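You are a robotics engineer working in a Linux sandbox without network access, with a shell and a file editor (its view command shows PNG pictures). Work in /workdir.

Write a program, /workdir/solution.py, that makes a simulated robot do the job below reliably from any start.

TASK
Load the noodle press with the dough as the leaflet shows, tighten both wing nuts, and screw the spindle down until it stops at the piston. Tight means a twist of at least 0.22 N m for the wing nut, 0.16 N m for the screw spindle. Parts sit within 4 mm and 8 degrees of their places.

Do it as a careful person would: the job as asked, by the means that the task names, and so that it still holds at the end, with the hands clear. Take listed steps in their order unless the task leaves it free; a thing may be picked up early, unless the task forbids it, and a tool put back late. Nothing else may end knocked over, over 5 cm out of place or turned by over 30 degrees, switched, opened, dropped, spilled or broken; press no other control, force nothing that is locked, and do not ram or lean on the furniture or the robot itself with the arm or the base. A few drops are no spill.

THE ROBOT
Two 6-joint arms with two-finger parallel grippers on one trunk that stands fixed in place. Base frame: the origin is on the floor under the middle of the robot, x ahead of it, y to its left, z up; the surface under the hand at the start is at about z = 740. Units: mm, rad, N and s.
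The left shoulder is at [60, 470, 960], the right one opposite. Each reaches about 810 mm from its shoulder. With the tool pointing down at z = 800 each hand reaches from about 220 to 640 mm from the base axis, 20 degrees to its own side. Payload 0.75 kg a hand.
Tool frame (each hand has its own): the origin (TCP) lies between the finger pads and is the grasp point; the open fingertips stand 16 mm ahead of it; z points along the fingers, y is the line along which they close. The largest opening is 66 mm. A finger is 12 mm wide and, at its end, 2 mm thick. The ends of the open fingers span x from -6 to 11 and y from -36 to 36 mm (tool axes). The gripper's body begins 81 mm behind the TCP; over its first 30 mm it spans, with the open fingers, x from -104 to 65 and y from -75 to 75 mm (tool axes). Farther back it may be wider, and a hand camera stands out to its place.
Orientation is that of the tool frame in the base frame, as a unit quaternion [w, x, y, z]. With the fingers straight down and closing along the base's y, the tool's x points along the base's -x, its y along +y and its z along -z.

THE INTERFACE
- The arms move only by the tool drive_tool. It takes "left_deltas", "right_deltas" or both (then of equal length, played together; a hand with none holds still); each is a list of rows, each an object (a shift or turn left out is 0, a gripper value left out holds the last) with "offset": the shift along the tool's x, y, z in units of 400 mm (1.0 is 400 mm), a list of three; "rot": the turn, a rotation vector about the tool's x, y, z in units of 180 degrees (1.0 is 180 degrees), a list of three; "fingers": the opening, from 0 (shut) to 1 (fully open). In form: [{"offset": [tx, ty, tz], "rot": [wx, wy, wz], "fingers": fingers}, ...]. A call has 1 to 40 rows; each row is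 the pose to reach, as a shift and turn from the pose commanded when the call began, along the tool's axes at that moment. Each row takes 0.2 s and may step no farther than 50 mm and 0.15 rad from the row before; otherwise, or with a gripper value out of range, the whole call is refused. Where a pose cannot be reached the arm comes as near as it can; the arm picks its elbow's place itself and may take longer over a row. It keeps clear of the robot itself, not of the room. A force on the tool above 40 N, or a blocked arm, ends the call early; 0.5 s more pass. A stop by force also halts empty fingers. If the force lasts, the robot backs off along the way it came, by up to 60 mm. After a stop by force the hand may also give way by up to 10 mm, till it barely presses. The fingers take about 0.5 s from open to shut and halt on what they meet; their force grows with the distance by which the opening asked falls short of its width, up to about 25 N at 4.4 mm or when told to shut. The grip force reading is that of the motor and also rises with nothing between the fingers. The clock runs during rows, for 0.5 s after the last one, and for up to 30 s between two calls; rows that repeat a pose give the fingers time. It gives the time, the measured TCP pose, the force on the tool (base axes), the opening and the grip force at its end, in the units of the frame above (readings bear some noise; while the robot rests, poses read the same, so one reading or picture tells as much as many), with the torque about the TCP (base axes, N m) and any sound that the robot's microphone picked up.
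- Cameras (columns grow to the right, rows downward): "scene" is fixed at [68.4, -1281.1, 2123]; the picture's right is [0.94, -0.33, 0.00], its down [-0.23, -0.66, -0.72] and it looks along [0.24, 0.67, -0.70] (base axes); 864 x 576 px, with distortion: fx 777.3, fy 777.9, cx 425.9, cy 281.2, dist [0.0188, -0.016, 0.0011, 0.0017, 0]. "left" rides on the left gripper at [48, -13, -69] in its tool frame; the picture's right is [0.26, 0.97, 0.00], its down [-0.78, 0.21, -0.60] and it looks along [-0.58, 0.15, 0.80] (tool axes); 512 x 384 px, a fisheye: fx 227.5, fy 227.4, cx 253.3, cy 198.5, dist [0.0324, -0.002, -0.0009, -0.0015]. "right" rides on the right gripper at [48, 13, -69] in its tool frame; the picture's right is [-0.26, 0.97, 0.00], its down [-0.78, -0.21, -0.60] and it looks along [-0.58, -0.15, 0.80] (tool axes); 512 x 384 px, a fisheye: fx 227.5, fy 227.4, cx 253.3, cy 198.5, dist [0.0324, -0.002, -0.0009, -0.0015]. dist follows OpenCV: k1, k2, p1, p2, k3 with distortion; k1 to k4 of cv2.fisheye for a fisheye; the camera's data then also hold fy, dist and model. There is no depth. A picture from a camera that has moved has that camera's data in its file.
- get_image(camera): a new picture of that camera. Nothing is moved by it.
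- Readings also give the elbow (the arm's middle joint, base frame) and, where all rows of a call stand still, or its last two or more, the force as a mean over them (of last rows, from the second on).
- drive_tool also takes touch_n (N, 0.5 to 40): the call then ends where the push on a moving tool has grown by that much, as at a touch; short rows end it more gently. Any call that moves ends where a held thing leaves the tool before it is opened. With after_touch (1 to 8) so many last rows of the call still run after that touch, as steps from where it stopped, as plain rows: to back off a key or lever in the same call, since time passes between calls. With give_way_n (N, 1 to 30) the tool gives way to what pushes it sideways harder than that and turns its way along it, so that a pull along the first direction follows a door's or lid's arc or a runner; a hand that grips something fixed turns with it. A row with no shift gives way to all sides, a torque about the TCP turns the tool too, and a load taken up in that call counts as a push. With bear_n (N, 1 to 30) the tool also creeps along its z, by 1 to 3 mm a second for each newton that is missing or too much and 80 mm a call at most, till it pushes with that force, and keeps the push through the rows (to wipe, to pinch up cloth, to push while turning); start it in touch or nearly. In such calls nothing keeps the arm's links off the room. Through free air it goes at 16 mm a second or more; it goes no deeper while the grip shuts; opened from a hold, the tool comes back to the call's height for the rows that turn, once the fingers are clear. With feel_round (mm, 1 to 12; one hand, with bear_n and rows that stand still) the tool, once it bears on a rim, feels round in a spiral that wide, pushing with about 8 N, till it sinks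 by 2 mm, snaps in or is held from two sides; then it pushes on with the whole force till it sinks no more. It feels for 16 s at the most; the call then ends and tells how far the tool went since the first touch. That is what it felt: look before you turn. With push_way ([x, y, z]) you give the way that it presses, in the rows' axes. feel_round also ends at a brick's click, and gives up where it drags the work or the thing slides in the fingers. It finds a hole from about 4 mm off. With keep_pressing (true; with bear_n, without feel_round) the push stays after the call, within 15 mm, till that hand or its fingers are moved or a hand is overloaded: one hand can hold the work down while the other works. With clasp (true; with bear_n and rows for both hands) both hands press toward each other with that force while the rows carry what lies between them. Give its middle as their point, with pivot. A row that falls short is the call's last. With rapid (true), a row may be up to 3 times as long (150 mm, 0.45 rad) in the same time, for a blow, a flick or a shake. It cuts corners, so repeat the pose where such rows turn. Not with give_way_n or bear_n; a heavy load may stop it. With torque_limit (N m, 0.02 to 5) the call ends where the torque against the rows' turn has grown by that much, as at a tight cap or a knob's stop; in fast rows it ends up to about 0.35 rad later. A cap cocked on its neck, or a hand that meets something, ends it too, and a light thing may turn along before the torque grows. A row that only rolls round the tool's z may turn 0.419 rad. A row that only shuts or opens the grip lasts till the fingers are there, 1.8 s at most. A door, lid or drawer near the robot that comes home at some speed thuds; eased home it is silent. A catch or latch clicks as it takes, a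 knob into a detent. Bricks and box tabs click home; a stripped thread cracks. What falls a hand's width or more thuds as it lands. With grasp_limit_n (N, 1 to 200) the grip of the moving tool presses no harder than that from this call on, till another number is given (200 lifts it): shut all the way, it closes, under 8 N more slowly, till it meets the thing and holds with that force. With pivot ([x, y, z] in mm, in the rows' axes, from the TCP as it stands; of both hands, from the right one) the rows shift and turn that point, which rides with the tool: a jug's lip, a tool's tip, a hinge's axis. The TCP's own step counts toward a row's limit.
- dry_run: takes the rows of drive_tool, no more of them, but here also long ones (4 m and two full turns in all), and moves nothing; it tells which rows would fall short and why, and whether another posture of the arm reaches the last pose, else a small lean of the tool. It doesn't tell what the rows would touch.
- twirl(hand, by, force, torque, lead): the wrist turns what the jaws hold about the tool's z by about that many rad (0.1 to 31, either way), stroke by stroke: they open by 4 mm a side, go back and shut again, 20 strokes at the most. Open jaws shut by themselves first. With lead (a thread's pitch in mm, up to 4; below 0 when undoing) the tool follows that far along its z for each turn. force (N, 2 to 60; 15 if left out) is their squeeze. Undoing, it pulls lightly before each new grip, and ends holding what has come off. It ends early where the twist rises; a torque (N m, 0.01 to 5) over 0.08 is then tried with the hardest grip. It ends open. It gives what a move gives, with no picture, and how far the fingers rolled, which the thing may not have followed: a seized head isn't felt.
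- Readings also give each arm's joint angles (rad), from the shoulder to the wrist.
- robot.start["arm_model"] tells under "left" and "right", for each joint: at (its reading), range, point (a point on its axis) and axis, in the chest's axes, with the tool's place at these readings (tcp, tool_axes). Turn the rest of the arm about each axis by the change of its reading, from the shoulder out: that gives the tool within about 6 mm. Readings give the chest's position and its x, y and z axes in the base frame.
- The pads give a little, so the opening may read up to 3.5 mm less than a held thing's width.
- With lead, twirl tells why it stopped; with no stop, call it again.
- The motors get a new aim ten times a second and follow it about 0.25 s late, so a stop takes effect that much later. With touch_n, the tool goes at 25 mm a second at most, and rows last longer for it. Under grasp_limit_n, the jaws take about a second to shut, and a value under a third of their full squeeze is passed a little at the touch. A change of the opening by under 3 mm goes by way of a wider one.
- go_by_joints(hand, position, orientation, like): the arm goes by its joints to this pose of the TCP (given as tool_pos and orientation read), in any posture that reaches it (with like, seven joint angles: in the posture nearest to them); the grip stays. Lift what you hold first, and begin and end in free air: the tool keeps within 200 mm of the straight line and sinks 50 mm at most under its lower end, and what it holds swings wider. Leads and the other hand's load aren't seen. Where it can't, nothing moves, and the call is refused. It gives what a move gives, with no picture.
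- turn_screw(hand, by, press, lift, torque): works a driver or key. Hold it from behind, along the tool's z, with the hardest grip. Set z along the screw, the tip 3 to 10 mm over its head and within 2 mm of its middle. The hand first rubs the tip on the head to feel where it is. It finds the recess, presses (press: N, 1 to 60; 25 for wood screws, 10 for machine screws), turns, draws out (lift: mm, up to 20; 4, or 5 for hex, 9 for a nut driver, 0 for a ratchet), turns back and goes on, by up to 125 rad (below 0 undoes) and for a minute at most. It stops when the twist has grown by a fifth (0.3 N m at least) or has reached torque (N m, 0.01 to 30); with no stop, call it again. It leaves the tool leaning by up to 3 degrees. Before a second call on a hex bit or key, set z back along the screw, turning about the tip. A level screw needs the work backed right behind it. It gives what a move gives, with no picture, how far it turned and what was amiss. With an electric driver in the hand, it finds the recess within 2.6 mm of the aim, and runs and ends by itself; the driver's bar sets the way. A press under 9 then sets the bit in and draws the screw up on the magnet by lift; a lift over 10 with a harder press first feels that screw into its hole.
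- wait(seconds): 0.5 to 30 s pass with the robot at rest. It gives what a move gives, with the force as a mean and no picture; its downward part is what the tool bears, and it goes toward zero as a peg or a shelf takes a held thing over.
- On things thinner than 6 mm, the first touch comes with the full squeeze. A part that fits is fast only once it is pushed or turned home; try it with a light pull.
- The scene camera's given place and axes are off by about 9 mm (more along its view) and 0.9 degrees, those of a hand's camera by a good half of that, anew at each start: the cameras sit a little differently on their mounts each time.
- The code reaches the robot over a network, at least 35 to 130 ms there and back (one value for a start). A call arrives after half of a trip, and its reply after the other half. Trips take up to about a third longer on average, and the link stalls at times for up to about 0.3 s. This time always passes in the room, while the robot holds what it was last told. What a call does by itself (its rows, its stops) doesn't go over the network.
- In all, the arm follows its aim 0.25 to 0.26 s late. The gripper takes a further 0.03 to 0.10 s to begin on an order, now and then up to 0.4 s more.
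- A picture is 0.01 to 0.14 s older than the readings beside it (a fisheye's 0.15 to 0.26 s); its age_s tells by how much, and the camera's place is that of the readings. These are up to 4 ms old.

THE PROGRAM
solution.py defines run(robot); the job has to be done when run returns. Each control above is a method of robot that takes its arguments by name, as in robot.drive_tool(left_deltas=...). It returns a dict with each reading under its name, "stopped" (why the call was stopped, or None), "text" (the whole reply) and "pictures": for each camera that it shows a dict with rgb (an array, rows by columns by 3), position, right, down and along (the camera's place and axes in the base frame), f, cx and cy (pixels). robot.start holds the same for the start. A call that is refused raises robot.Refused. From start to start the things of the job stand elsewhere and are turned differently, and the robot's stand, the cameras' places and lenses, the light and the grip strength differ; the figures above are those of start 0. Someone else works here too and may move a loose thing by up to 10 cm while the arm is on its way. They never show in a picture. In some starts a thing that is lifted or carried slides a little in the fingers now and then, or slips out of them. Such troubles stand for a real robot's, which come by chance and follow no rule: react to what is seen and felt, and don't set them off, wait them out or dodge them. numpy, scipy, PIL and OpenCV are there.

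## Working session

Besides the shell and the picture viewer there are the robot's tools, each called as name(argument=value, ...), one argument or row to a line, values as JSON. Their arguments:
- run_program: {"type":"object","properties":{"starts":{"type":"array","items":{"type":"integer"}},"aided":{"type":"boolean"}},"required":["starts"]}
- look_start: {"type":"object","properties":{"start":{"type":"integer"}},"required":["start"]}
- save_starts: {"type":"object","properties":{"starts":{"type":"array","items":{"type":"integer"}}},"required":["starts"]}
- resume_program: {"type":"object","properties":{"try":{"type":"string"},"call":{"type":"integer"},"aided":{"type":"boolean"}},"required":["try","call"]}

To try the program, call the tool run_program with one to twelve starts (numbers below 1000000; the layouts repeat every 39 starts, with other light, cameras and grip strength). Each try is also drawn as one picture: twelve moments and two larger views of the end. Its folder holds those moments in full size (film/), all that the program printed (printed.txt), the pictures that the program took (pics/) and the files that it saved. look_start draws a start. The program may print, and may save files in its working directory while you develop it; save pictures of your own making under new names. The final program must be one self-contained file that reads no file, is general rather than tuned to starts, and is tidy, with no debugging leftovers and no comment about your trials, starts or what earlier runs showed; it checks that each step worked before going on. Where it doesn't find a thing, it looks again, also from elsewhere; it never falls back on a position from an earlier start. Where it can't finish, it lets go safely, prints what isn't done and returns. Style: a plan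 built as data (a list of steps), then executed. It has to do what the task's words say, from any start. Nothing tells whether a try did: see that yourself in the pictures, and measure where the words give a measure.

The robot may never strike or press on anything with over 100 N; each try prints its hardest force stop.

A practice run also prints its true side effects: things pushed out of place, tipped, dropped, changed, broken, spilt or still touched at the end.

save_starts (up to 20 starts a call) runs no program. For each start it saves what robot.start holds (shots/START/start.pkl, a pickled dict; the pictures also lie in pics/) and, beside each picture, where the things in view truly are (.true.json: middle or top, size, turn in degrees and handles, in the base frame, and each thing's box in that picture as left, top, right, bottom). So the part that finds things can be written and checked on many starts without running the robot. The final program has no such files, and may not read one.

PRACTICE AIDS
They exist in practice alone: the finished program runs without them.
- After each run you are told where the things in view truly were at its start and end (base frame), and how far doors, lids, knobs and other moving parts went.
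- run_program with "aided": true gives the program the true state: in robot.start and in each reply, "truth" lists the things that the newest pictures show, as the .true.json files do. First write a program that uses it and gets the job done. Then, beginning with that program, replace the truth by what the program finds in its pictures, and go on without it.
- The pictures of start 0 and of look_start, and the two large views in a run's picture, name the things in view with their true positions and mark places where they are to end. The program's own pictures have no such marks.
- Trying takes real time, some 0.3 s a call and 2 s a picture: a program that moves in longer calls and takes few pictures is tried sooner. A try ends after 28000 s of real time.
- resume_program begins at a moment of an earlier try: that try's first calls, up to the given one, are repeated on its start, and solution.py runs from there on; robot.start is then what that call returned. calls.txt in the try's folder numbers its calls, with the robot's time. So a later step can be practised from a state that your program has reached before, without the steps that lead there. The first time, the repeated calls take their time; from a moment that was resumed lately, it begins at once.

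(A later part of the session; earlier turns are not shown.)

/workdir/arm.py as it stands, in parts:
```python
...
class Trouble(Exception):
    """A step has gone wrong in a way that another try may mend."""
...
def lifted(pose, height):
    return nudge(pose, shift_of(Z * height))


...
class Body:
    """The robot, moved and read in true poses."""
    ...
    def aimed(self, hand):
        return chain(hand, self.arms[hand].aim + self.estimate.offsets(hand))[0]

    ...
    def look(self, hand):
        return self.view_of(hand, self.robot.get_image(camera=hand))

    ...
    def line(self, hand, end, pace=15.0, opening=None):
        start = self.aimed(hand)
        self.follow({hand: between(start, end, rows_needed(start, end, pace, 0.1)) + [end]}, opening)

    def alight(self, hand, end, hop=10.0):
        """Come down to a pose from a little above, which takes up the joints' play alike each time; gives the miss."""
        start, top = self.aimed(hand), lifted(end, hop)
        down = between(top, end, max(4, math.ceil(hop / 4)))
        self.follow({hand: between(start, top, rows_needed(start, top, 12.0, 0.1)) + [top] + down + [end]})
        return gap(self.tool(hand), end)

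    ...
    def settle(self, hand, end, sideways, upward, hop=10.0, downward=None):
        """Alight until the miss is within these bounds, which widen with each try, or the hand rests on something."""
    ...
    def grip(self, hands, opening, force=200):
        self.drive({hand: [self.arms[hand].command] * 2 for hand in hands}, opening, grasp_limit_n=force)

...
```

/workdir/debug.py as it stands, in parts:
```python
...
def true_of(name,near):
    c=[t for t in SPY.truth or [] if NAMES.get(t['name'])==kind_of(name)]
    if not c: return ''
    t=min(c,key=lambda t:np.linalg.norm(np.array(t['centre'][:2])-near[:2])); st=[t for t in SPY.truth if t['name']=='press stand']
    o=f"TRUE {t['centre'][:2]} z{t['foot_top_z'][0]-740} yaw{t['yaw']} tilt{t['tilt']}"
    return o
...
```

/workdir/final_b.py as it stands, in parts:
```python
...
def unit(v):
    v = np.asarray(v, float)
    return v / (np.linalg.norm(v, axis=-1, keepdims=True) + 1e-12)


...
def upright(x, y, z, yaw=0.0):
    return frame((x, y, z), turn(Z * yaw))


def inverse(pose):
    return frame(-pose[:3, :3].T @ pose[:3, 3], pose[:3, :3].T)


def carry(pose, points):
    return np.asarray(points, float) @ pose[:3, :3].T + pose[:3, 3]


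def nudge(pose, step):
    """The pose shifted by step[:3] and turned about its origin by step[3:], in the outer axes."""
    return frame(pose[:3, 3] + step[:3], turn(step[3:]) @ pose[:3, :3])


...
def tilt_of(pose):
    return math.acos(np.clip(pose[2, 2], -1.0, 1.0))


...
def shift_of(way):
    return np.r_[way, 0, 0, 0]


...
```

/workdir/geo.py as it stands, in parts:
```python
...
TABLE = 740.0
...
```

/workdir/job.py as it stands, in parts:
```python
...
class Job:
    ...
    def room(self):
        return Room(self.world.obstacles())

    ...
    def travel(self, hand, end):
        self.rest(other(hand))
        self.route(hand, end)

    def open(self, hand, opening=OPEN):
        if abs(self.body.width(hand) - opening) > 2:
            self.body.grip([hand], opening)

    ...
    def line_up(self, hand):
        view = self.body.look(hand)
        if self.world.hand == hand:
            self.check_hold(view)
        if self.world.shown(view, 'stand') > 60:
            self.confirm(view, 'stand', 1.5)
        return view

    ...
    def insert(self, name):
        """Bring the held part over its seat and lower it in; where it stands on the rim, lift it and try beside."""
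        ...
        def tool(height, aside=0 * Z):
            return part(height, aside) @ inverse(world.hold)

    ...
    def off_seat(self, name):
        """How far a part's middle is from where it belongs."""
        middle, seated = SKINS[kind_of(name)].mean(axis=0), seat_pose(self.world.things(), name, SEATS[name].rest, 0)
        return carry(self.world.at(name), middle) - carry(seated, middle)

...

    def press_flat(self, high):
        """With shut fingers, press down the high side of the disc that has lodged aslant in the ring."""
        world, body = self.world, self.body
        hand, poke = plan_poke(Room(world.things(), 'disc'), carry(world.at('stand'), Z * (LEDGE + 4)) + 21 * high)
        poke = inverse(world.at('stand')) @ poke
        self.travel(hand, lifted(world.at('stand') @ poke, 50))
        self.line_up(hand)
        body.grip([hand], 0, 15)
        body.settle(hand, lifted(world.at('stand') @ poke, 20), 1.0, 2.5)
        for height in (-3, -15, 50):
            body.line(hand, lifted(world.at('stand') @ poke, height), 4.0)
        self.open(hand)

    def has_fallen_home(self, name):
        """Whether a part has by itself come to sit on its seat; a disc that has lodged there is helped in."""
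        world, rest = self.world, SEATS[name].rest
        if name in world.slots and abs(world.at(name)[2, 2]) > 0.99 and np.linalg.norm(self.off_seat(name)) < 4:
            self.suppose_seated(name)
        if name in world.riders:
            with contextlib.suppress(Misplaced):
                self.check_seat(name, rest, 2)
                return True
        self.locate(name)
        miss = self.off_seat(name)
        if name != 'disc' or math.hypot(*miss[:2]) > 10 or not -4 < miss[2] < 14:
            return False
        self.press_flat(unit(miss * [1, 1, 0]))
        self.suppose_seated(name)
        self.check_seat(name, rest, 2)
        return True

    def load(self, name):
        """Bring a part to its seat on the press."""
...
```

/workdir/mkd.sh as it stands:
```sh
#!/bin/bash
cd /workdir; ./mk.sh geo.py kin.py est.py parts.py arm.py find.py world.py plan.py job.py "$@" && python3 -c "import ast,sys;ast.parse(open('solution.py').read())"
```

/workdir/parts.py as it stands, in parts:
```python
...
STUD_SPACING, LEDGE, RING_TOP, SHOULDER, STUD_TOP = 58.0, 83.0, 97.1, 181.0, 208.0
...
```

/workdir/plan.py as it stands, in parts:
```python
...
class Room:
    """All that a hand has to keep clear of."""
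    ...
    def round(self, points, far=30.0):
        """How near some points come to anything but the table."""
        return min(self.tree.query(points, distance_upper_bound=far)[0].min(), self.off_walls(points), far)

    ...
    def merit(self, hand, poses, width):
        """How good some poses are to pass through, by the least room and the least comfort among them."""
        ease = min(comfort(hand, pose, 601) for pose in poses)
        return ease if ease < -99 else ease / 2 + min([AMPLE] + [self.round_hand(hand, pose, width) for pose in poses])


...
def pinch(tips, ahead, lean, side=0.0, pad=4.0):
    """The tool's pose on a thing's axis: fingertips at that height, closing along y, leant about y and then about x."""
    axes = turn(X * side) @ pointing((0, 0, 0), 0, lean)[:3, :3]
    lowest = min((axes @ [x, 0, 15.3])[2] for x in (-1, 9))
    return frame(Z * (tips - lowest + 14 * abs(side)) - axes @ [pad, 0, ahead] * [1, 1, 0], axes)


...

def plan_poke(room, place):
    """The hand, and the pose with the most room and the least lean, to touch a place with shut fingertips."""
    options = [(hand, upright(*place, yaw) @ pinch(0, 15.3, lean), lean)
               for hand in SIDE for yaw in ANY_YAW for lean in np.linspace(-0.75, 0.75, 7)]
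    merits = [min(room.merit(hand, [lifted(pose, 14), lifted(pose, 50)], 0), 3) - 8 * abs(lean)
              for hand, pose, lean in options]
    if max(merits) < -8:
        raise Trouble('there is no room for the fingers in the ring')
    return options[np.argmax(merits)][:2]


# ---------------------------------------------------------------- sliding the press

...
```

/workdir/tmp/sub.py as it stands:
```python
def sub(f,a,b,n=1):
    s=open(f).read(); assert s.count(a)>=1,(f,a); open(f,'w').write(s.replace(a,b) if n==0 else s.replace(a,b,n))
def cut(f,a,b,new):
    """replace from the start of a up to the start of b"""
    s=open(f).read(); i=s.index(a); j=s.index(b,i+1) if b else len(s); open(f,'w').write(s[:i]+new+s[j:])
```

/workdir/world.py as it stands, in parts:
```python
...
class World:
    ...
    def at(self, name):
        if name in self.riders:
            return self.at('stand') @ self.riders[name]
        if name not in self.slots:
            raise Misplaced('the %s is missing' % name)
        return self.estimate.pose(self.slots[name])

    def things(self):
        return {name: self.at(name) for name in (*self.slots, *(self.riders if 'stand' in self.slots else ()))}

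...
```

```bash
cd /workdir; sed -n 1,100p parts.py; tail -40 runs/065_start450/trace.txt
```

```text
from geo import *
from kin import *


# ---------------------------------------------------------------- shapes, each with its origin under its middle

STUD_SPACING, LEDGE, RING_TOP, SHOULDER, STUD_TOP = 58.0, 83.0, 97.1, 181.0, 208.0


def stand_shape():
    solids = [Tube(IRON, (0, 0, LEDGE), (0, 0, RING_TOP), 39.56, 27.77, rims=(1,), count=(60, 3)),
              Tube(IRON, (0, 0, 77.7), (0, 0, LEDGE), 39.56, 21.5, count=(60, 2))]
    for k in (-1, 1):
        y = k * STUD_SPACING
        solids += [Tube(POST, (0, y, 94.6), (0, y, SHOULDER), 6.95, rims=(1,), count=(16, 16)),
                   Tube(STEEL, (0, y, SHOULDER), (0, y, STUD_TOP), 3.6, rims=(1,), count=(12, 8)),
                   box(IRON, (-10.5, k * 36, 82.2), (10.5, k * 67.3, 94.6), (4, 6, 2))]
    for k in range(3):
        out = turn(Z * k * 2 * math.pi / 3) @ X
        knee = out * 59.9 + Z * 74.7
        solids += [Ball(IRON, out * 96.7 + Z * 6.8, 14.5), Ball(IRON, knee, 7.1, 0),
                   Tube(IRON, out * 36 + Z * 84.3, knee, 7.1, rims=(), count=(8, 5)),
                   Tube(IRON, knee, out * 96.7 + Z * 13.9, 7.1, rims=(), count=(8, 18))]
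    return solids


def dough_shape(stuff):
    return [Tube(stuff, (0, 0, 0), (0, 0, 41), 22.1, count=(50, 12))]


def bar_shape():
    solids = [Tube(BRASS, (0, 0, 0), (0, 0, 20), 12.35, 7.1, rims=(1,), count=(32, 2))]
    for k in (-1, 1):
        solids += [Tube(BRASS, (k * STUD_SPACING, 0, 0), (k * STUD_SPACING, 0, 14), 12.86, 4.84, count=(32, 2)),
                   box(BRASS, (k * 7.2, -12.86, 0), (k * 52, 12.86, 14), (14, 0, 0))]
    return solids


def nut_shape(top):
    solids = [Tube(top, (0, 0, 11.7), (0, 0, 11.9), 7.85, 4.35, rims=(1,), count=(28, 0)),
              Tube(STEEL, (0, 0, 1), (0, 0, 11.7), 7.85, 4.35, rims=(), count=(8, 0)),
              Tube(STEEL, (0, 0, 0), (0, 0, 1), 9.9, 4.35, rims=(0,), count=(28, 0))]
    outline = ((8, 0), (20.15, 16.4), (16.15, 23.7), (12.25, 23.7), (11.35, 22), (7.6, 13.2))
    lines = [(face + k, face + k + 1, count) for face in (0, 6) for k, count in enumerate((4, 2, 0, 0, 5))]
    for k in (-1, 1):
        solids += [Hull(STEEL, [(k * x, y, z) for y in (-1.8, 1.8) for x, z in outline], lines),
                   box(top, (k * 12.25, -1.8, 23.7), (k * 16.15, 1.8, 24), (2, 2, 0))]
    return solids


def spindle_shape():
    return [Tube(STEEL, (0, 0, 0), (0, 0, 68), 6.0, rims=(0,), count=(16, 16)),
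            Tube(STEEL, (0, 0, 68), (0, 0, 89.6), 9.2, rims=(1,), count=(30, 5)),
            *(Tube(WOOD, (k * 9, 0, 81), (k * 50, 0, 81), 6.4, rims=(1,), count=(16, 20)) for k in (-1, 1))]


def fingers_shape(width):
    solids = []
    for k in (-1, 1):
        corners = [(-0.9, -0.14, 15.3), (9.05, -0.14, 15.3), (-0.9, 1.36, 15.3), (9.05, 1.36, 15.3),
                   (-23.1, 6, -45), (21.55, 6, -45), (-23.1, 22, -45), (21.55, 27.4, -45)]
        inner, lines = width / 2, [(0, 1, 8), (0, 4, 30), (3, 7, 30), (1, 3, 1)]
        solids += [Hull(FINGER, [(x, k * (inner + y), z) for x, y, z in corners], lines),
                   Tube(FINGER, *((17.6, k * (inner + y), -50.3) for y in (7.1, 25.4)), 10.25, count=(40, 10)),
                   box(FINGER, (-22, k * (inner + 8), -85), (22, k * (inner + 24), -52))]
    return solids


SHAPES = {
    'stand': stand_shape(),
    'disc': [Tube(BRASS, (0, 0, 0), (0, 0, 4), 26.5, count=(60, 2))],
    'barrel': [Tube(BRASS, (0, 0, 0), (0, 0, 69.8), 26.8, 24.95, count=(60, 16))],
    'dough': dough_shape(DOUGH),
    'piston': [Tube(BRASS, (0, 0, 0), (0, 0, 7), 24.1, count=(60, 2)),
               Tube(BRASS, (0, 0, 7), (0, 0, 42.9), 8.9, rims=(1,), count=(24, 10))],
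    'bar': bar_shape(),
    'nut': nut_shape(SHINE),
    'spindle': spindle_shape(),
    'block': [box(WOOD, (-60.3, -35.3, 0), (60.3, 35.3, 22), (20, 12, 3))],
    'saucer': [Tube(SHINE, (0, 0, 0), (0, 0, 10), 51.5, rims=(1,), count=(60, 0))],
    'leaflet': [Hull(DOUGH, [(x, y, z) for y in (-210, 210) for x, z in ((-96.5, 0), (75, 265), (-94, 0))],
                     [(0, 3, 60), (0, 1, 30), (3, 4, 30)])],
}
IN_SHADE = {**SHAPES, 'nut': nut_shape(STEEL), 'dough': dough_shape(SHADED_DOUGH)}
MARKS = {**SHAPES, 'nut': nut_shape(SHINE)[:2] + nut_shape(SHINE)[3:],
         'leaflet': [box(SHINE, (-96.5, -210, 0), (-60, 210, 4)),
                     *(box(DOUGH, (-96.5, k * 180, 0), (-70, k * 210, 4)) for k in (-1, 1))]}


def kind_of(name):
    return name.split()[0]


def skin(solids, pitch=5.0):
    """Points all over the surface of some solids."""
    points = []
    for solid in solids:
        if isinstance(solid, Tube):
            u, v = across(solid.axis)
            count = max(8, int(2 * math.pi * solid.radius / pitch))
#182 t423   sight stand p72 0.73 [420.8 -27.3] 0.5 d [-0.  -0.1] 
#182 t423   rider disc p72 0.97  d [-0.2 -0.  -0.  -0.   0.   0. ] [-2.5 -0.7 81.7] tilt 0.8 TRUE [417.0, -31.0] z80.0 yaw-164.0 tilt18
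#184 t428   sight stand p73 0.76 [420.9 -26.8] 0.4 d [0.2 0.5] 
#184 t428   rider disc p73 0.79 0.87 MOVED d [-0.4  0.6  1.   0.1  0.7 -0. ] [-2.7 -0.1 82.7] tilt 1.4 TRUE [417.0, -31.0] z80.0 yaw-164.0 tilt18
#186 t432   sight stand p74 0.73 [420.9 -26.6] 0.4 d [-0.   0.2] 
#186 t432   rider disc p74 0.69 0.77 0.98 MOVED d [-0.7 -0.1  7.5 -6.1 12.9  0. ] [-3.  -0.8 89.2] tilt 15.0 TRUE [417.0, -31.0] z80.0 yaw-164.0 tilt18
#188 t438   sight stand p75 0.72 [420.9 -27.1] 0.4 d [ 0.  -0.5] 
#188 t438   rider disc p75 0.97  d [-0.2 -0.1 -0.1 -0.   0.   0. ] [-2.5 -0.8 81.6] tilt 0.7 TRUE [417.0, -31.0] z80.0 yaw-164.0 tilt18
#190 t441   sight stand p76 0.72 [421.2 -26. ] 0.5 d [0.3 1.1] 
#191 t446   grip [(0.1, 21.5)] F [[2.9, 3.1, 0.5]]
#192 t448   alight hop10 [-0.7  0.2  0.5  0.1 -0.1 -0.1] F [-0.1, 0.7, 1.8]
#197 t457   sight stand p77 0.69 [421.  -25.7] 0.5 d [-0.2  0.2] 
#197 t457   rider disc p77 0.27 0.0 0.89 MOVED d [-3.4 -1.6  8.2 -7.7 15.4 -0. ] [-3.4 -1.6 91.2] tilt 17.4 TRUE [417.0, -31.0] z80.0 yaw-164.0 tilt18
#199 t462   sight stand p78 0.72 [420.8 -26.4] 0.4 d [-0.2 -0.7] 
#199 t462   rider disc p78 0.51 0.74 0.97 MOVED d [-3.1 -1.2  5.7 -6.6 14.  -0. ] [-3.1 -1.2 88.7] tilt 15.6 TRUE [417.0, -31.0] z80.0 yaw-164.0 tilt18
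#201 t467   sight stand p79 0.70 [420.8 -26.5] 0.4 d [-0.1 -0.1] 
#201 t467   rider disc p79 0.44 0.59 0.87 MOVED d [-3.3 -1.3  7.2 -6.7 15.1 -0. ] [-3.3 -1.3 90.2] tilt 16.7 TRUE [417.0, -31.0] z80.0 yaw-164.0 tilt18
#203 t473   sight stand p80 0.72 [420.9 -26.8] 0.4 d [ 0.1 -0.3] 
#203 t473   rider disc p80 0.76 0.97 MOVED d [-2.3 -0.7 -1.2 -0.   0.5  0. ] [-2.3 -0.7 81.8] tilt 0.7 TRUE [417.0, -31.0] z80.0 yaw-164.0 tilt18
#203 t473 RECOVER the disc does not sit right
#204 t473   sight stand p81 0.71 [420.9 -26.9] 0.4 d [ 0.  -0.1] 
#204 t473   rider disc p81 0.9  d [ 0.1  0.   0.1  0.  -0.  -0. ] [-3.2 -1.3 90.2] tilt 16.7 TRUE [417.0, -31.0] z80.0 yaw-164.0 tilt18
#206 t477   sight stand p82 0.73 [420.9 -26.8] 0.4 d [0.  0.1] 
#206 t477   rider disc p82 0.82  d [ 0.1  0.2  0.2 -0.1  0.1  0. ] [-3.1 -1.1 90.4] tilt 16.8 TRUE [417.0, -31.0] z80.0 yaw-164.0 tilt18
#208 t481   sight stand p83 0.69 [421.1 -26.6] 0.4 d [0.2 0.2] 
#208 t481   rider disc p83 0.83  d [ 0.1  0.3  0.3 -0.1  0.1  0. ] [-3.1 -1.  90.4] tilt 16.8 TRUE [417.0, -31.0] z80.0 yaw-164.0 tilt18
#210 t488   sight stand p84 0.74 [421.2 -26.4] 0.6 d [0.1 0.1] 
#210 t488   rider disc p84 0.83  d [ 0.  -0.1  0.1  0.  -0.1  0. ] [-3.2 -1.3 90.3] tilt 16.6 TRUE [417.0, -31.0] z80.0 yaw-164.0 tilt18
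#212 t491   sight stand p85 0.72 [421.  -25.7] 0.6 d [-0.2  0.7] 
#213 t496   grip [(0.0, 18.1)] F [[1.5, 2.4, 0.7]]
#214 t498   alight hop10 [-0.2 -0.2  0.5  0.1 -0.3 -0.1] F [0.3, 0.7, 1.5]
#219 t507   sight stand p86 0.69 [421.  -25.8] 0.5 d [ 0.  -0.1] 
#219 t507   rider disc p86 0.32 0.0 0.88 MOVED d [-3.3 -1.6  8.1 -7.8 15.5 -0. ] [-3.3 -1.6 91.1] tilt 17.5 TRUE [417.0, -31.0] z80.0 yaw-164.0 tilt18
#221 t513   sight stand p87 0.73 [420.7 -26.6] 0.5 d [-0.3 -0.7] 
#221 t513   rider disc p87 0.52 0.72 0.98 MOVED d [-2.9 -1.   5.6 -6.4 14.  -0. ] [-2.9 -1.  88.6] tilt 15.6 TRUE [417.0, -31.0] z80.0 yaw-164.0 tilt18
#223 t517   sight stand p88 0.70 [420.7 -26.5] 0.5 d [-0.   0.1] 
#223 t517   rider disc p88 0.41 0.64 0.87 MOVED d [-3.3 -1.3  7.1 -6.8 14.7 -0. ] [-3.3 -1.3 90.1] tilt 16.4 TRUE [417.0, -31.0] z80.0 yaw-164.0 tilt18
#225 t523   sight stand p89 0.72 [421.  -26.7] 0.4 d [ 0.3 -0.2] 
#225 t523   rider disc p89 0.75 0.98 MOVED d [-2.3 -0.6 -1.1 -0.2  0.6 -0. ] [-2.3 -0.6 81.9] tilt 0.8 TRUE [417.0, -31.0] z80.0 yaw-164.0 tilt18
#225 t523 FAILED
```

```bash
cd /workdir; python3 - <<'E'
import sys; sys.path.insert(0,'tmp')
from sub import *
cut('plan.py','def plan_poke(room, place):','# ---------------------------------------------------------------- sliding the press','''def plan_poke(room, place, clear):
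    """The hand, and the pose with the least lean, to touch a place with shut fingertips; it has room that high up."""
    options = [(hand, upright(*place, yaw) @ pinch(0, 15.3, lean), lean)
               for hand in SIDE for yaw in ANY_YAW for lean in np.linspace(-0.75, 0.75, 7)]
    merits = [min(room.merit(hand, [lifted(pose, clear), lifted(pose, 50)], 0), 3) - 8 * abs(lean)
              for hand, pose, lean in options]
    if max(merits) < -8:
        raise Trouble('there is no room for the fingers at the ring')
    return options[np.argmax(merits)][:2]


''')
cut('job.py','    def press_flat(self, high):','    def has_fallen_home','''    def dislodge(self):
        """Help in, with shut fingers, the disc that lies aslant in the ring.

        If it is steep, its high side is pressed down; else that side lies on the rim, and is pushed off it.
        """
        world, body, high = self.world, self.body, unit(self.off_seat('disc') * [1, 1, 0])
        radius, height, moves = (21, LEDGE + 4, (-3 * Z, -15 * Z)) if abs(world.at('disc')[2, 2]) < 0.93 else (
            35.5, RING_TOP, (-3 * Z, -3 * Z - 18 * high))
        place = carry(world.at('stand'), Z * height) + radius * high
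        hand, poke = plan_poke(Room(world.things(), 'disc'), place, RING_TOP + 4 - height)
        poke = inverse(world.at('stand')) @ poke
        self.travel(hand, lifted(world.at('stand') @ poke, 50))
        self.line_up(hand)
        body.grip([hand], 0, 15)
        body.settle(hand, lifted(world.at('stand') @ poke, 20), 1.0, 2.5)
        for move in (*moves, moves[-1] + 55 * Z):
            body.line(hand, nudge(world.at('stand') @ poke, shift_of(move)), 4.0)
        self.open(hand)

''')
sub('job.py',"self.press_flat(unit(miss * [1, 1, 0]))","self.dislodge()")
E
cat > poke.py <<'E'


# ---------------------------------------------------------------- practice only
import random
_let=Job.let_go; BOTCHED=[]
def let_(s):
    if s.world.held=='disc' and not BOTCHED:
        BOTCHED.append(1); h=s.world.hand; rnd=random.Random(int(s.body.reply['left_tool_pos'][0]*100)); a=rnd.uniform(0,6.28); d=rnd.uniform(3.5,7); z=rnd.uniform(2,20)
        s.body.alight(h,nudge(s.body.aimed(h),shift_of(np.array([d*math.cos(a),d*math.sin(a),z])))); print(f'botch d{d:.1f} z{z:.0f}')
    return _let(s)
Job.let_go=let_
_pf=Job.dislodge; POKES=[]
def press_flat_(self):
    POKES.append(1)
    if len(POKES)>4: raise KeyboardInterrupt
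    print('tilt seen',round(tilt_of(self.world.at('disc'))*57.3),self.off_seat('disc'),true_of('disc',np.zeros(3)))
    _l=Body.line
    def l(s,h,e,*a,**k):
        _l(s,h,e,*a,**k); st=self.world.at('stand'); p=carry(s.tool(h),np.array([4,0,15.3]))-st[:3,3]; print(f'     r{math.hypot(*p[:2]):.1f} z{p[2]:.1f}',s.reply[h+'_force'],end='')
    Body.line=l
    try: _pf(self)
    finally: Body.line=_l
    self.body.look('right' if 'left' in self.resting else 'left'); print('\n   up',true_of('disc',np.zeros(3)))
Job.dislodge=press_flat_
E
echo '{"last":2}' > cfg.json; ./mkd.sh debug.py poke.py
```

```text
(no output)
```

run_program(
  starts=[441,449,450,447],
  aided=true,
)

```text
start 441: the program ran to its end; ended at 540 s after 237 calls; force stops 0; side effects: none; picture: runs/066_start441/film.png
truly, at the start (base frame, mm): noodle disc middle [578.0, 323.0, 782.0], turned 53.0 degrees; press barrel middle [412.0, 279.0, 775.0], turned -74.0 degrees; rice dough roll middle [363.0, 129.0, 762.0], turned -165.0 degrees; piston middle [351.0, 7.0, 762.0], turned -110.0 degrees; bridge bar middle [621.0, -164.0, 750.0], turned 112.0 degrees; wing nut middle [509.0, -169.0, 752.0], turned -65.0 degrees; wing nut middle [360.0, -224.0, 752.0], turned -166.0 degrees; screw spindle middle [542.0, 275.0, 786.0], turned -37.0 degrees; press stand middle [544.0, 70.0, 844.0], turned -90.0 degrees; steel saucer middle [420.0, 390.0, 745.0], turned 90.0 degrees; parts block middle [560.0, 299.0, 760.0], turned -127.0 degrees
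truly, at the end (base frame, mm): noodle disc middle [488.0, -22.0, 832.0], turned 164.0 degrees; press barrel middle [412.0, 279.0, 775.0], turned -74.0 degrees; rice dough roll middle [363.0, 129.0, 762.0], turned -165.0 degrees; piston middle [351.0, 7.0, 762.0], turned -110.0 degrees; bridge bar middle [621.0, -164.0, 750.0], turned 112.0 degrees; wing nut middle [509.0, -169.0, 752.0], turned -65.0 degrees; wing nut middle [360.0, -224.0, 752.0], turned -166.0 degrees; screw spindle middle [542.0, 275.0, 786.0], turned -37.0 degrees; press stand middle [507.0, -14.0, 844.0], turned -69.0 degrees; steel saucer middle [420.0, 390.0, 745.0], turned 90.0 degrees; parts block middle [560.0, 299.0, 760.0], turned -127.0 degrees; leaflet middle [811.0, -242.0, 873.0], turned -101.0 degrees
botch d6.1 z4
While trying to lay the disc in the ring: the disc does not sit right.
  #62
tilt seen 5 [6.3 1.5 4.7] TRUE [524.0, 71.0] z73.0 yaw143.0 tilt28
While trying to lay the disc in the ring: the stand is not where it was.
  #72
tilt seen 25 [ 5.  -0.5  7.8] TRUE [532.0, 74.0] z73.0 yaw124.0 tilt28
     r49.0 z117.0 [-2.1, 10.7, 18.4]     r50.4 z114.1 [-7.0, 13.3, 23.4]     r27.7 z114.8 [5.5, -1.0, -14.4]
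   up TRUE [515.0, 49.0] z73.0 yaw134.0 tilt28
While trying to lay the disc in the ring: the stand is not where it was.
  #116
tilt seen 1 [ 5.7 -0.5  0.7] TRUE [515.0, 49.0] z73.0 yaw134.0 tilt28
     r63.2 z144.4 [-7.9, 15.0, 29.1]     r55.2 z145.4 [14.8, -4.4, 13.3]     r36.8 z139.9 [3.6, 3.0, -10.6]
   up TRUE [497.0, 18.0] z73.0 yaw147.0 tilt28
While trying to lay the disc in the ring: the stand is not where it was.
  #160
tilt seen 1 [5.2 0.4 1.9] TRUE [497.0, 18.0] z73.0 yaw147.0 tilt28
     r57.5 z144.2 [-7.0, 12.5, 28.3]     r55.2 z145.5 [16.6, -8.7, 13.4]     r34.5 z140.5 [4.8, 0.9, -7.6]
   up TRUE [488.0, -22.0] z73.0 yaw164.0 tilt28
While trying to lay the disc in the ring: the stand is not where it was.
  #204

0@0 1@4 2@33 end@237 t540 cpu117 pics101

start 449: the program ran to its end; ended at 115 s after 53 calls; force stops 0; side effects: none; picture: runs/066_start449/film.png
truly, at the start (base frame, mm): noodle disc middle [474.0, 293.0, 782.0], turned 74.0 degrees; press barrel middle [287.0, 199.0, 775.0], turned 27.0 degrees; rice dough roll middle [433.0, 444.0, 762.0], turned 47.0 degrees; piston middle [306.0, -60.0, 762.0], turned 5.0 degrees; bridge bar middle [468.0, -213.0, 750.0], turned 109.0 degrees; wing nut middle [363.0, -224.0, 752.0], turned 159.0 degrees; wing nut middle [376.0, -321.0, 752.0], turned -135.0 degrees; screw spindle middle [458.0, 235.0, 786.0], turned -16.0 degrees; press stand middle [444.0, 20.0, 844.0], turned -90.0 degrees; parts block middle [466.0, 264.0, 760.0], turned -106.0 degrees; steel saucer middle [320.0, 340.0, 745.0], turned 90.0 degrees
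truly, at the end (base frame, mm): noodle disc middle [420.0, 20.0, 825.0], turned 115.0 degrees; press barrel middle [287.0, 199.0, 775.0], turned 27.0 degrees; rice dough roll middle [433.0, 444.0, 762.0], turned 47.0 degrees; piston middle [306.0, -60.0, 762.0], turned 5.0 degrees; bridge bar middle [468.0, -213.0, 750.0], turned 109.0 degrees; wing nut middle [363.0, -224.0, 752.0], turned 159.0 degrees; wing nut middle [376.0, -321.0, 752.0], turned -135.0 degrees; screw spindle middle [458.0, 235.0, 786.0], turned -16.0 degrees; press stand middle [444.0, 20.0, 844.0], turned -90.0 degrees; parts block middle [466.0, 264.0, 760.0], turned -106.0 degrees; steel saucer middle [320.0, 340.0, 745.0], turned 90.0 degrees; leaflet middle [684.0, -311.0, 873.0], turned -81.0 degrees
botch d5.2 z12
0@0 1@4 2@33 end@53 t115 cpu34 pics20

start 450: the program ran to its end; ended at 212 s after 89 calls; force stops 0; side effects: none; picture: runs/066_start450/film.png
truly, at the start (base frame, mm): noodle disc middle [548.0, 270.0, 782.0], turned 92.0 degrees; press barrel middle [289.0, 69.0, 775.0], turned 38.0 degrees; rice dough roll middle [350.0, 422.0, 762.0], turned -100.0 degrees; piston middle [305.0, -191.0, 762.0], turned -10.0 degrees; bridge bar middle [478.0, -220.0, 750.0], turned 121.0 degrees; wing nut middle [308.0, -272.0, 752.0], turned 23.0 degrees; wing nut middle [418.0, -345.0, 752.0], turned 45.0 degrees; screw spindle middle [549.0, 210.0, 786.0], turned 2.0 degrees; press stand middle [444.0, -30.0, 844.0], turned -90.0 degrees; steel saucer middle [320.0, 290.0, 745.0], turned 90.0 degrees; parts block middle [548.0, 240.0, 760.0], turned -88.0 degrees; leaflet middle [688.0, -202.0, 873.0], turned -80.0 degrees
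truly, at the end (base frame, mm): noodle disc middle [419.0, -30.0, 825.0], turned -167.0 degrees; press barrel middle [289.0, 69.0, 775.0], turned 38.0 degrees; rice dough roll middle [350.0, 422.0, 762.0], turned -100.0 degrees; piston middle [305.0, -191.0, 762.0], turned -10.0 degrees; bridge bar middle [478.0, -220.0, 750.0], turned 121.0 degrees; wing nut middle [308.0, -272.0, 752.0], turned 23.0 degrees; wing nut middle [418.0, -345.0, 752.0], turned 45.0 degrees; screw spindle middle [549.0, 210.0, 786.0], turned 2.0 degrees; press stand middle [444.0, -30.0, 844.0], turned -90.0 degrees; steel saucer middle [320.0, 290.0, 745.0], turned 90.0 degrees; leaflet middle [688.0, -202.0, 873.0], turned -80.0 degrees; parts block middle [548.0, 240.0, 760.0], turned -88.0 degrees
botch d5.4 z2
While trying to lay the disc in the ring: the disc does not sit right.
  #59
While trying to lay the disc in the ring: the disc lies where no hand can take hold of it.
  #67
tilt seen 37 [-4.2 -5.9  7.2] TRUE [416.0, -34.0] z70.0 yaw-170.0 tilt36
     r14.9 z99.3 [0.8, 1.5, 14.5]     r14.1 z88.1 [1.8, 1.1, 17.2]     r20.3 z126.1 [0.8, 0.0, -4.0]
   up TRUE [419.0, -30.0] z83.0 yaw-167.0 tilt0
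0@0 1@4 2@33 end@89 t212 cpu51 pics34

start 447: the program ran to its end; ended at 122 s after 53 calls; force stops 0; side effects: none; picture: runs/066_start447/film.png
truly, at the start (base frame, mm): noodle disc middle [634.0, 195.0, 782.0], turned 83.0 degrees; press barrel middle [355.0, -1.0, 775.0], turned -155.0 degrees; rice dough roll middle [538.0, 328.0, 762.0], turned -180.0 degrees; piston middle [507.0, -248.0, 762.0], turned -11.0 degrees; bridge bar middle [635.0, -307.0, 750.0], turned 128.0 degrees; wing nut middle [406.0, -159.0, 752.0], turned 102.0 degrees; wing nut middle [444.0, -304.0, 752.0], turned 47.0 degrees; screw spindle middle [627.0, 135.0, 786.0], turned -7.0 degrees; press stand middle [544.0, -30.0, 844.0], turned -90.0 degrees; steel saucer middle [420.0, 290.0, 745.0], turned 90.0 degrees
truly, at the end (base frame, mm): noodle disc middle [520.0, -31.0, 825.0], turned 155.0 degrees; press barrel middle [355.0, -1.0, 775.0], turned -155.0 degrees; rice dough roll middle [538.0, 328.0, 762.0], turned -180.0 degrees; piston middle [507.0, -248.0, 762.0], turned -11.0 degrees; bridge bar middle [635.0, -307.0, 750.0], turned 128.0 degrees; wing nut middle [406.0, -159.0, 752.0], turned 102.0 degrees; wing nut middle [444.0, -304.0, 752.0], turned 47.0 degrees; screw spindle middle [627.0, 135.0, 786.0], turned -7.0 degrees; press stand middle [544.0, -30.0, 844.0], turned -90.0 degrees; parts block middle [631.0, 165.0, 760.0], turned -97.0 degrees; steel saucer middle [420.0, 290.0, 745.0], turned 90.0 degrees; leaflet middle [847.0, -225.0, 873.0], turned -94.0 degrees
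botch d3.9 z17
0@0 1@4 2@33 end@53 t122 cpu37 pics20
```

```bash
cd /workdir; python3 - <<'E'
import sys; sys.path.insert(0,'tmp')
from sub import *
cut('plan.py','def plan_poke(room, place, clear):','# ---------------------------------------------------------------- sliding the press','''def plan_poke(room, places):
    """The hand, and its pose at the origin with the least lean, that has room to bring shut fingertips to places."""
    options = []
    for hand, yaw, lean in itertools.product(SIDE, ANY_YAW, np.linspace(-0.75, 0.75, 7)):
        pose = upright(0, 0, 0, yaw) @ pinch(0, 15.3, lean)
        merit = room.merit(hand, [nudge(pose, shift_of(place + k * Z)) for place in places for k in (0, 45)], 0)
        if merit > 1:
            options.append((min(merit, 5) - 8 * abs(lean), hand, pose))
    return max(options, key=lambda option: option[0], default=(0, None, None))[1:]


''')
cut('job.py','    def dislodge(self):','    def has_fallen_home','''    def poke(self, *way):
        """Draw shut fingertips along a way at the ring, its points given from the stand's foot, if there is room."""
        world, body = self.world, self.body
        hand, pose = plan_poke(Room(world.things(), 'disc'),
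                               [np.r_[world.at('stand')[:2, 3] + point[:2], TABLE + RING_TOP + 8] for point in way])

        def tool(point, height):
            return nudge(pose, shift_of(world.at('stand')[:3, 3] + np.r_[point[:2], height]))

        if hand:
            self.travel(hand, tool(way[0], RING_TOP + 45))
            self.line_up(hand)
            body.grip([hand], 0, 15)
            body.settle(hand, tool(way[0], RING_TOP + 12), 1.0, 2.5)
            for goal in [tool(point, point[2]) for point in way] + [tool(way[-1], RING_TOP + 45)]:
                body.line(hand, goal, 4.0)
            self.open(hand)

    def dislodge(self, high):
        """Help in the disc that lies aslant in the ring: press its high side down, then push that off the rim."""
        self.poke(21 * high + Z * (LEDGE - 11))
        self.poke(35.5 * high + Z * (RING_TOP - 3), 18 * high + Z * (RING_TOP - 3))

''')
sub('job.py',"self.dislodge()","self.dislodge(unit(miss * [1, 1, 0]))")
E
grep -n "def nudge" -A6 geo.py kin.py
cat > poke.py <<'E'


# ---------------------------------------------------------------- practice only
import random
_let=Job.let_go; BOTCHED=[]
def let_(s):
    if s.world.held=='disc' and not BOTCHED and json.load(open('/workdir/cfg.json')).get('botch'):
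        BOTCHED.append(1); h=s.world.hand; rnd=random.Random(int(s.body.reply['left_tool_pos'][0]*100)); a=rnd.uniform(0,6.28); d=rnd.uniform(3.5,7); z=rnd.uniform(2,20)
        s.body.alight(h,nudge(s.body.aimed(h),shift_of(np.array([d*math.cos(a),d*math.sin(a),z])))); print(f'botch d{d:.1f} z{z:.0f}')
    return _let(s)
Job.let_go=let_
_pf=Job.poke; POKES=[]
def press_flat_(self,*way):
    POKES.append(1)
    if len(POKES)>6: raise KeyboardInterrupt
    print('poke',way[0],true_of('disc',np.zeros(3)))
    _l=Body.line
    def l(s,h,e,*a,**k):
        _l(s,h,e,*a,**k); st=self.world.at('stand'); p=carry(s.tool(h),np.array([4,0,15.3]))-st[:3,3]; print(f'     r{math.hypot(*p[:2]):.1f} z{p[2]:.1f}',s.reply[h+'_force'],end='')
    Body.line=l
    try: _pf(self,*way)
    finally: Body.line=_l
    self.body.look('right' if 'left' in self.resting else 'left'); print('\n   up',true_of('disc',np.zeros(3)))
Job.poke=press_flat_
E
echo '{"last":2,"resume":"065_start450/ck2","lose":["disc","left"]}' > cfg.json; ./mkd.sh debug.py poke.py; for s in 441 449 450; do grep -n "plan disc" runs/065_start$s/trace.txt | head -2; done
```

```text
geo.py:59:def nudge(pose, step):
geo.py-60-    """The pose shifted by step[:3] and turned about its origin by step[3:], in the outer axes."""
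geo.py-61-    return frame(pose[:3, 3] + step[:3], turn(step[3:]) @ pose[:3, :3])
geo.py-62-
geo.py-63-
geo.py-64-def gap(pose, other):
geo.py-65-    """The step that nudges other to pose."""
63:#33 t52  plan disc left merit 3.5 lean -49 side 0 yaw -180
63:#33 t53  plan disc left merit 6.8 lean 0 side 0 yaw -70
63:#33 t53  plan disc left merit 3.6 lean -49 side 0 yaw -180
```

resume_program(
  try="065_start450",
  call=115,
  aided=true,
)

```text
start 450: the program ran to its end; ended at 1091 s after 291 calls; force stops 0; side effects: none; picture: runs/067_start450/film.png
truly, at the start (base frame, mm): noodle disc middle [548.0, 270.0, 782.0], turned 92.0 degrees; press barrel middle [289.0, 69.0, 775.0], turned 38.0 degrees; rice dough roll middle [350.0, 422.0, 762.0], turned -100.0 degrees; piston middle [305.0, -191.0, 762.0], turned -10.0 degrees; bridge bar middle [478.0, -220.0, 750.0], turned 121.0 degrees; wing nut middle [308.0, -272.0, 752.0], turned 23.0 degrees; wing nut middle [418.0, -345.0, 752.0], turned 45.0 degrees; screw spindle middle [549.0, 210.0, 786.0], turned 2.0 degrees; press stand middle [444.0, -30.0, 844.0], turned -90.0 degrees; steel saucer middle [320.0, 290.0, 745.0], turned 90.0 degrees; parts block middle [548.0, 240.0, 760.0], turned -88.0 degrees; leaflet middle [688.0, -202.0, 873.0], turned -80.0 degrees
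truly, at the end (base frame, mm): noodle disc middle [417.0, -31.0, 832.0], turned -165.0 degrees; press barrel middle [289.0, 69.0, 775.0], turned 38.0 degrees; rice dough roll middle [350.0, 422.0, 762.0], turned -100.0 degrees; piston middle [305.0, -191.0, 762.0], turned -10.0 degrees; bridge bar middle [478.0, -220.0, 750.0], turned 121.0 degrees; wing nut middle [308.0, -272.0, 752.0], turned 23.0 degrees; wing nut middle [418.0, -345.0, 752.0], turned 45.0 degrees; screw spindle middle [549.0, 210.0, 786.0], turned 2.0 degrees; steel saucer middle [320.0, 290.0, 745.0], turned 90.0 degrees; parts block middle [548.0, 240.0, 760.0], turned -88.0 degrees; press stand middle [444.0, -30.0, 844.0], turned -90.0 degrees
While trying to lay the disc in the ring: the disc is not to be seen.
  #67
While trying to lay the disc in the ring: the disc is not to be seen.
  #99
While trying to lay the disc in the ring: the disc is not to be seen.
  #131
While trying to lay the disc in the ring: the disc is not to be seen.
  #163
While trying to lay the disc in the ring: the disc is not to be seen.
  #195
While trying to lay the disc in the ring: the disc is not to be seen.
  #227
While trying to lay the disc in the ring: the disc is not to be seen.
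  #259
While trying to lay the disc in the ring: the disc is not to be seen.
  #291
While trying to lay the disc in the ring: the disc is not to be seen.
FAILED lay the disc in the ring
2@33 end@324 t1091 cpu303 pics149
```

```bash
cd /workdir; cat world.py
```

```text
from geo import *
from kin import *
from est import *
from parts import *
from find import *
from arm import *


# ---------------------------------------------------------------- what is known to be where

SURE, SURE_OF_DOUGH = 0.4, 0.28
LIES_IN = {'disc': ('block', 'saucer'), 'spindle': ('block',)}

# How far a held part may have moved in the fingers: hardly at all, a little, or much.
FIRM = (0.4, 0.25, 0.4, 0.003, 0.004, 0.004)
HOLD_DOUBTS = np.array([FIRM, (0.5, 0.25, 3, 0.008, 0.03, 0.04), (2.5, 0.4, 3, 0.03, 0.06, 0.05)])
DISC_DOUBTS = np.array([FIRM, (0.3, 0.25, 2, 0.06, 0.06, 0.004), (1.2, 0.4, 3, 0.08, 0.1, 0.004)])


class World:
    """The things found so far: those on the table, those that ride on the stand, and the one in a hand."""

    def __init__(self, estimate):
        self.estimate, self.slots, self.riders, self.last_seen, self.edge = estimate, {}, {}, {}, GRID_X[0]
        self.fallen, self.hand, self.held, self.grip, self.hold, self.first_hold = set(), None, None, None, None, None

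    def at(self, name):
        if name in self.riders:
            return self.at('stand') @ self.riders[name]
        if name not in self.slots:
            raise Misplaced('the %s is missing' % name)
        return self.estimate.pose(self.slots[name])

    def things(self):
        return {name: self.at(name) for name in (*self.slots, *(self.riders if 'stand' in self.slots else ()))}

    def forget(self, name):
        self.slots.pop(name, None)
        self.riders.pop(name, None)
        self.fallen.discard(name)

    def lose(self, name, why='is not where it was'):
        """Note that a thing has to be looked for anew; till it is found, the hands still keep clear of where it was."""
        self.last_seen.update(self.things())
        self.forget(name)
        raise Misplaced('the %s %s' % (name, why))

    def obstacles(self):
        return {name: pose for name, pose in {**self.last_seen, **self.things()}.items() if name != self.held}

    def expect_at(self, name, pose, shift, spin):
        """Take a thing to rest within about shift and spin of this pose, whatever was seen of it before."""
        lift, tilt = (min(shift / 2, 1.0), min(spin, 0.04)) if name in self.fallen else (0.3, 0.002)
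        spin = 0.001 if name in ROUND and name not in self.fallen else spin
        doubt = np.array([shift, shift, lift, tilt, tilt, spin])
        self.slots[name] = self.estimate.add(pose, doubt, self.slots.get(name))

    def scene(self, view, *skip):
        """The fingers and the known things, in a view's camera frame."""
        back, mount = inverse(self.estimate.camera(view)), inverse(self.estimate.mount(view.hand))
        scene = [(SHAPES[kind_of(name)], back @ pose) for name, pose in self.things().items() if name not in skip]
        if self.hand == view.hand and self.held not in skip:
            scene.append((SHAPES[kind_of(self.held)], mount @ self.hold))
        return scene + [(fingers_shape(view.width), mount)]

    def model(self, view, name):
        """The solids by which a thing is known, and the rest of the scene; the fastened bar counts with the stand."""
        if name == 'stand' and {'bar', 'nut 1', 'nut 2'} <= self.riders.keys():
            bar = [Placed(solid, self.riders['bar']) for solid in SHAPES['bar']]
            return SHAPES[name] + bar, self.scene(view, name, 'bar')
        return (IN_SHADE if name in self.fallen else SHAPES)[kind_of(name)], self.scene(view, name, 'saucer')

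    def sight(self, view, name, least=SURE):
        """Look for a thing on the table near where it is expected, take in what is seen, and give how well it fits."""
        (pose, spread), (solids, others) = self.estimate.expect(view, self.slots[name]), self.model(view, name)
        seen, share, information = hunt(view.picture, solids, pose, spread, others)
        if share > least:
            self.estimate.note(view, self.slots[name], seen, information)
        return share

    def find_on(self, view, name, carrier, pose, pivot, doubts):
        """A thing's pose on its carrier, or None, and whether it has moved: a wider doubt has to fit clearly better.

        The carrier's pose is in the camera's frame; the doubts are along the thing's own axes, and about the pivot.
        """
        guess, scene = carrier @ pose, self.scene(view, name)
        spread = block_diag(guess[:3, :3], guess[:3, :3])
        spread[:3, 3:] = np.cross(guess[:3, :3].T, guess[:3, 3] - carry(carrier, pivot)).T
        best, least, moved = None, SURE_OF_DOUGH if name == 'dough' else SURE, False
        for count, doubt in enumerate(doubts):
            seen, share, _ = hunt(view.picture, IN_SHADE[kind_of(name)], guess, spread * doubt, scene)
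            if share > least:
                best, moved = inverse(carrier) @ seen, count > 0
            least = max(least + 0.03 * (best is not None), share + 0.065 + 0.03 * count)
            if least > 0.87:
                break
        return best, moved

    def take_hold(self, hand, name, grip, hold):
        self.forget(name)
        self.hand, self.held, self.grip, self.hold, self.first_hold = hand, name, grip, hold, hold

    def sight_held(self, view):
        tool, doubts = inverse(self.estimate.mount(view.hand)), DISC_DOUBTS if self.held == 'disc' else HOLD_DOUBTS
        doubts = doubts[:, [1, 0, 2, 4, 3, 5]] if self.grip.crosswise else doubts
        hold, moved = self.find_on(view, self.held, tool, self.first_hold, (4, 0, 8), doubts)
        if hold is not None:
            self.hold, self.first_hold = hold, hold if moved else self.first_hold
        return hold is not None

    def sight_rider(self, view, name, spin):
        doubts = [(0.25, 0.25, 0.5, 0.004, 0.004, spin), (0.7, 0.7, 1.5, 0.025, 0.025, 2 * spin),
                  (2, 2, 4, 0.06, 0.06, 4 * spin)]
        stand, pose = inverse(self.estimate.camera(view)) @ self.at('stand'), self.riders[name]
        pose, _ = self.find_on(view, name, stand, pose, pose[:3, 3], doubts)
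        if pose is None or (name in ROUND and not self.in_its_colour(view, name, stand @ pose)):
            return False
        self.riders[name] = pose
        return True

    def in_its_colour(self, view, name, pose):
        """Whether a view has the colour of a round part, brass or dough, at this pose in the camera's frame."""
        picture = view.picture
        pixels = picture.pixels(carry(pose, SKINS[name] * [0.7, 0.7, 1]))
        own, others = (cast(scene, np.zeros(3), picture.rays(pixels))[0]
                       for scene in ([(SHAPES[name], pose)], self.scene(view, name)))
        colours = picture.sample(pixels[picture.inside(pixels) & (own < others)])
        return len(colours) > 10 and (np.median(colours @ YELLOW / (colours @ GREY + 8)) < 0.47) == (name == 'dough')

    def shown(self, view, name):
        """How many points of a thing's outline a view should show."""
        solids, others = self.model(view, name)
        return len(Edges(view.picture, solids, inverse(self.estimate.camera(view)) @ self.at(name), others).points)

    def best_views(self, views, name):
        """The views in the order of how much of a thing's outline they should show, and how large."""
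        return sorted(views, key=lambda view: -self.shown(view, name) / np.linalg.norm(
            gap(self.estimate.camera(view), self.at(name))[:3]))

    def sights(self, views, *skip):
        """What the views show beside the known things; before those to skip, other stuffs than their own count too."""
        sights = []
        for view in views:
            camera, clear = self.estimate.camera(view), unhidden(view.picture, self.scene(view, *skip))
            like = likeness(view.picture, camera, clear)
            like[WOOD] *= unhidden(view.picture, self.scene(view))
            sights.append((view.picture, camera, clear, like))
        return sights

    def free_cells(self, kind):
        """The cells of the grid where a thing of this kind may be: on the table, near enough, and not in another."""
        near = np.min([np.linalg.norm(GRID - shoulder(hand) * [1, 1, 0], axis=-1) for hand in SIDE], axis=0)
        far = 950 if kind == 'leaflet' else 790
        free = (GRID[..., 0] > self.edge + 8) & (np.abs(GRID[..., 1]) < 660) & (near < far)
        for name, pose in self.things().items():
            if kind_of(name) in ('barrel', 'dough', 'piston', 'nut'):
                free &= np.linalg.norm(GRID[..., :2] - pose[:2, 3], axis=-1) > 36
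        return free

    def guesses(self, name, views):
        """Poses that the views suggest for a thing, the likeliest first, with a score and how unusual a rest it is.

        A part that is lost may also lie on the table, or lean on other things near its last place.
        """
        kind, last = kind_of(name), self.last_seen.get(name)
        layer, free = layers_in(self.sights(views, *LIES_IN.get(kind, ()))), self.free_cells(kind)

        def doubtfulness(guess):
            return (0 if last is None else np.linalg.norm(gap(guess[0], last)[:2]) / 2000) - guess[1]

        def likeliest(rests, cells, lifts, count):
            return sorted((guess for rest, period in rests
                           for guess in likely_poses(layer, kind, rest, period, cells, count, lifts)), key=doubtfulness)

        yield from ((pose, score, 0) for pose, score in likeliest(RESTS[kind], free, [0], 16)[:16])
        if last is not None and name == 'stand':
            yield last, 0.3, 0
        if last is None or kind not in FALLEN:
            return
        for pose, score in likeliest(FALLEN[kind], free, [0], 4)[:40]:
            yield self.refined(name, pose, (6, 6, 0.3, 0.01, 0.01, 0.15), views), score, 1
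        layer = layers_in(self.sights(views, 'block', 'saucer', *['stand'] * (kind not in ('nut', 'spindle'))))
        top = 200 if np.linalg.norm(gap(self.obstacles()['stand'], last)[:2]) < 110 else 40
        near = np.linalg.norm(GRID[..., :2] - last[:2, 3], axis=-1) < 110
        for pose, score in likeliest(any_rests(kind), near, np.arange(0, top, LAYER), 3)[:24]:
            yield self.refined(name, pose, (6, 6, 6, 0.1, 0.1, 0.1), views), score, 2

    def refined(self, name, pose, doubt, views):
        self.expect_at(name, pose, 3, 0.08)
        shots = [(view.picture, self.estimate.camera(view), IN_SHADE[kind_of(name)], self.model(view, name)[1])
                 for view in self.best_views(views, name)[:4]]
        for _ in range(2):
            pose, _ = fit_all(shots, pose, np.array(doubt), pose)
        return pose

    def find(self, name, views, checks=None):
        """Search for a thing in some views and prove it in the checks; gives whether it was found."""
        checks, lost = checks or views, name in self.last_seen

        def suppose(pose, unusual):
            self.fallen |= {name} if unusual else set()
            self.expect_at(name, pose, *((0.7, 0.015) if unusual else (10 if name == 'leaflet' else 3, 0.08)))
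            return self.best_views(checks, name)[:5 if lost else 3]

        self.forget(name)
        best, found = SURE + 0.15, None
        for pose, score, unusual in self.guesses(name, views):
            share = np.mean([self.sight(view, name, 1) * min(self.shown(view, name) / 50, 1)
                             for view in suppose(pose, unusual)])
            merit = share + (0.15 - 0.04 * unusual + 0.1 * score if lost else 0.5 * score)
            self.forget(name)
            if merit > best and share > SURE * lost:
                best, found = merit, (pose, unusual)
            if share > (0.85 if lost else 0.7):
                break
        for view in suppose(*found)[:3] if found else ():
            self.sight(view, name)
        return bool(found)
```

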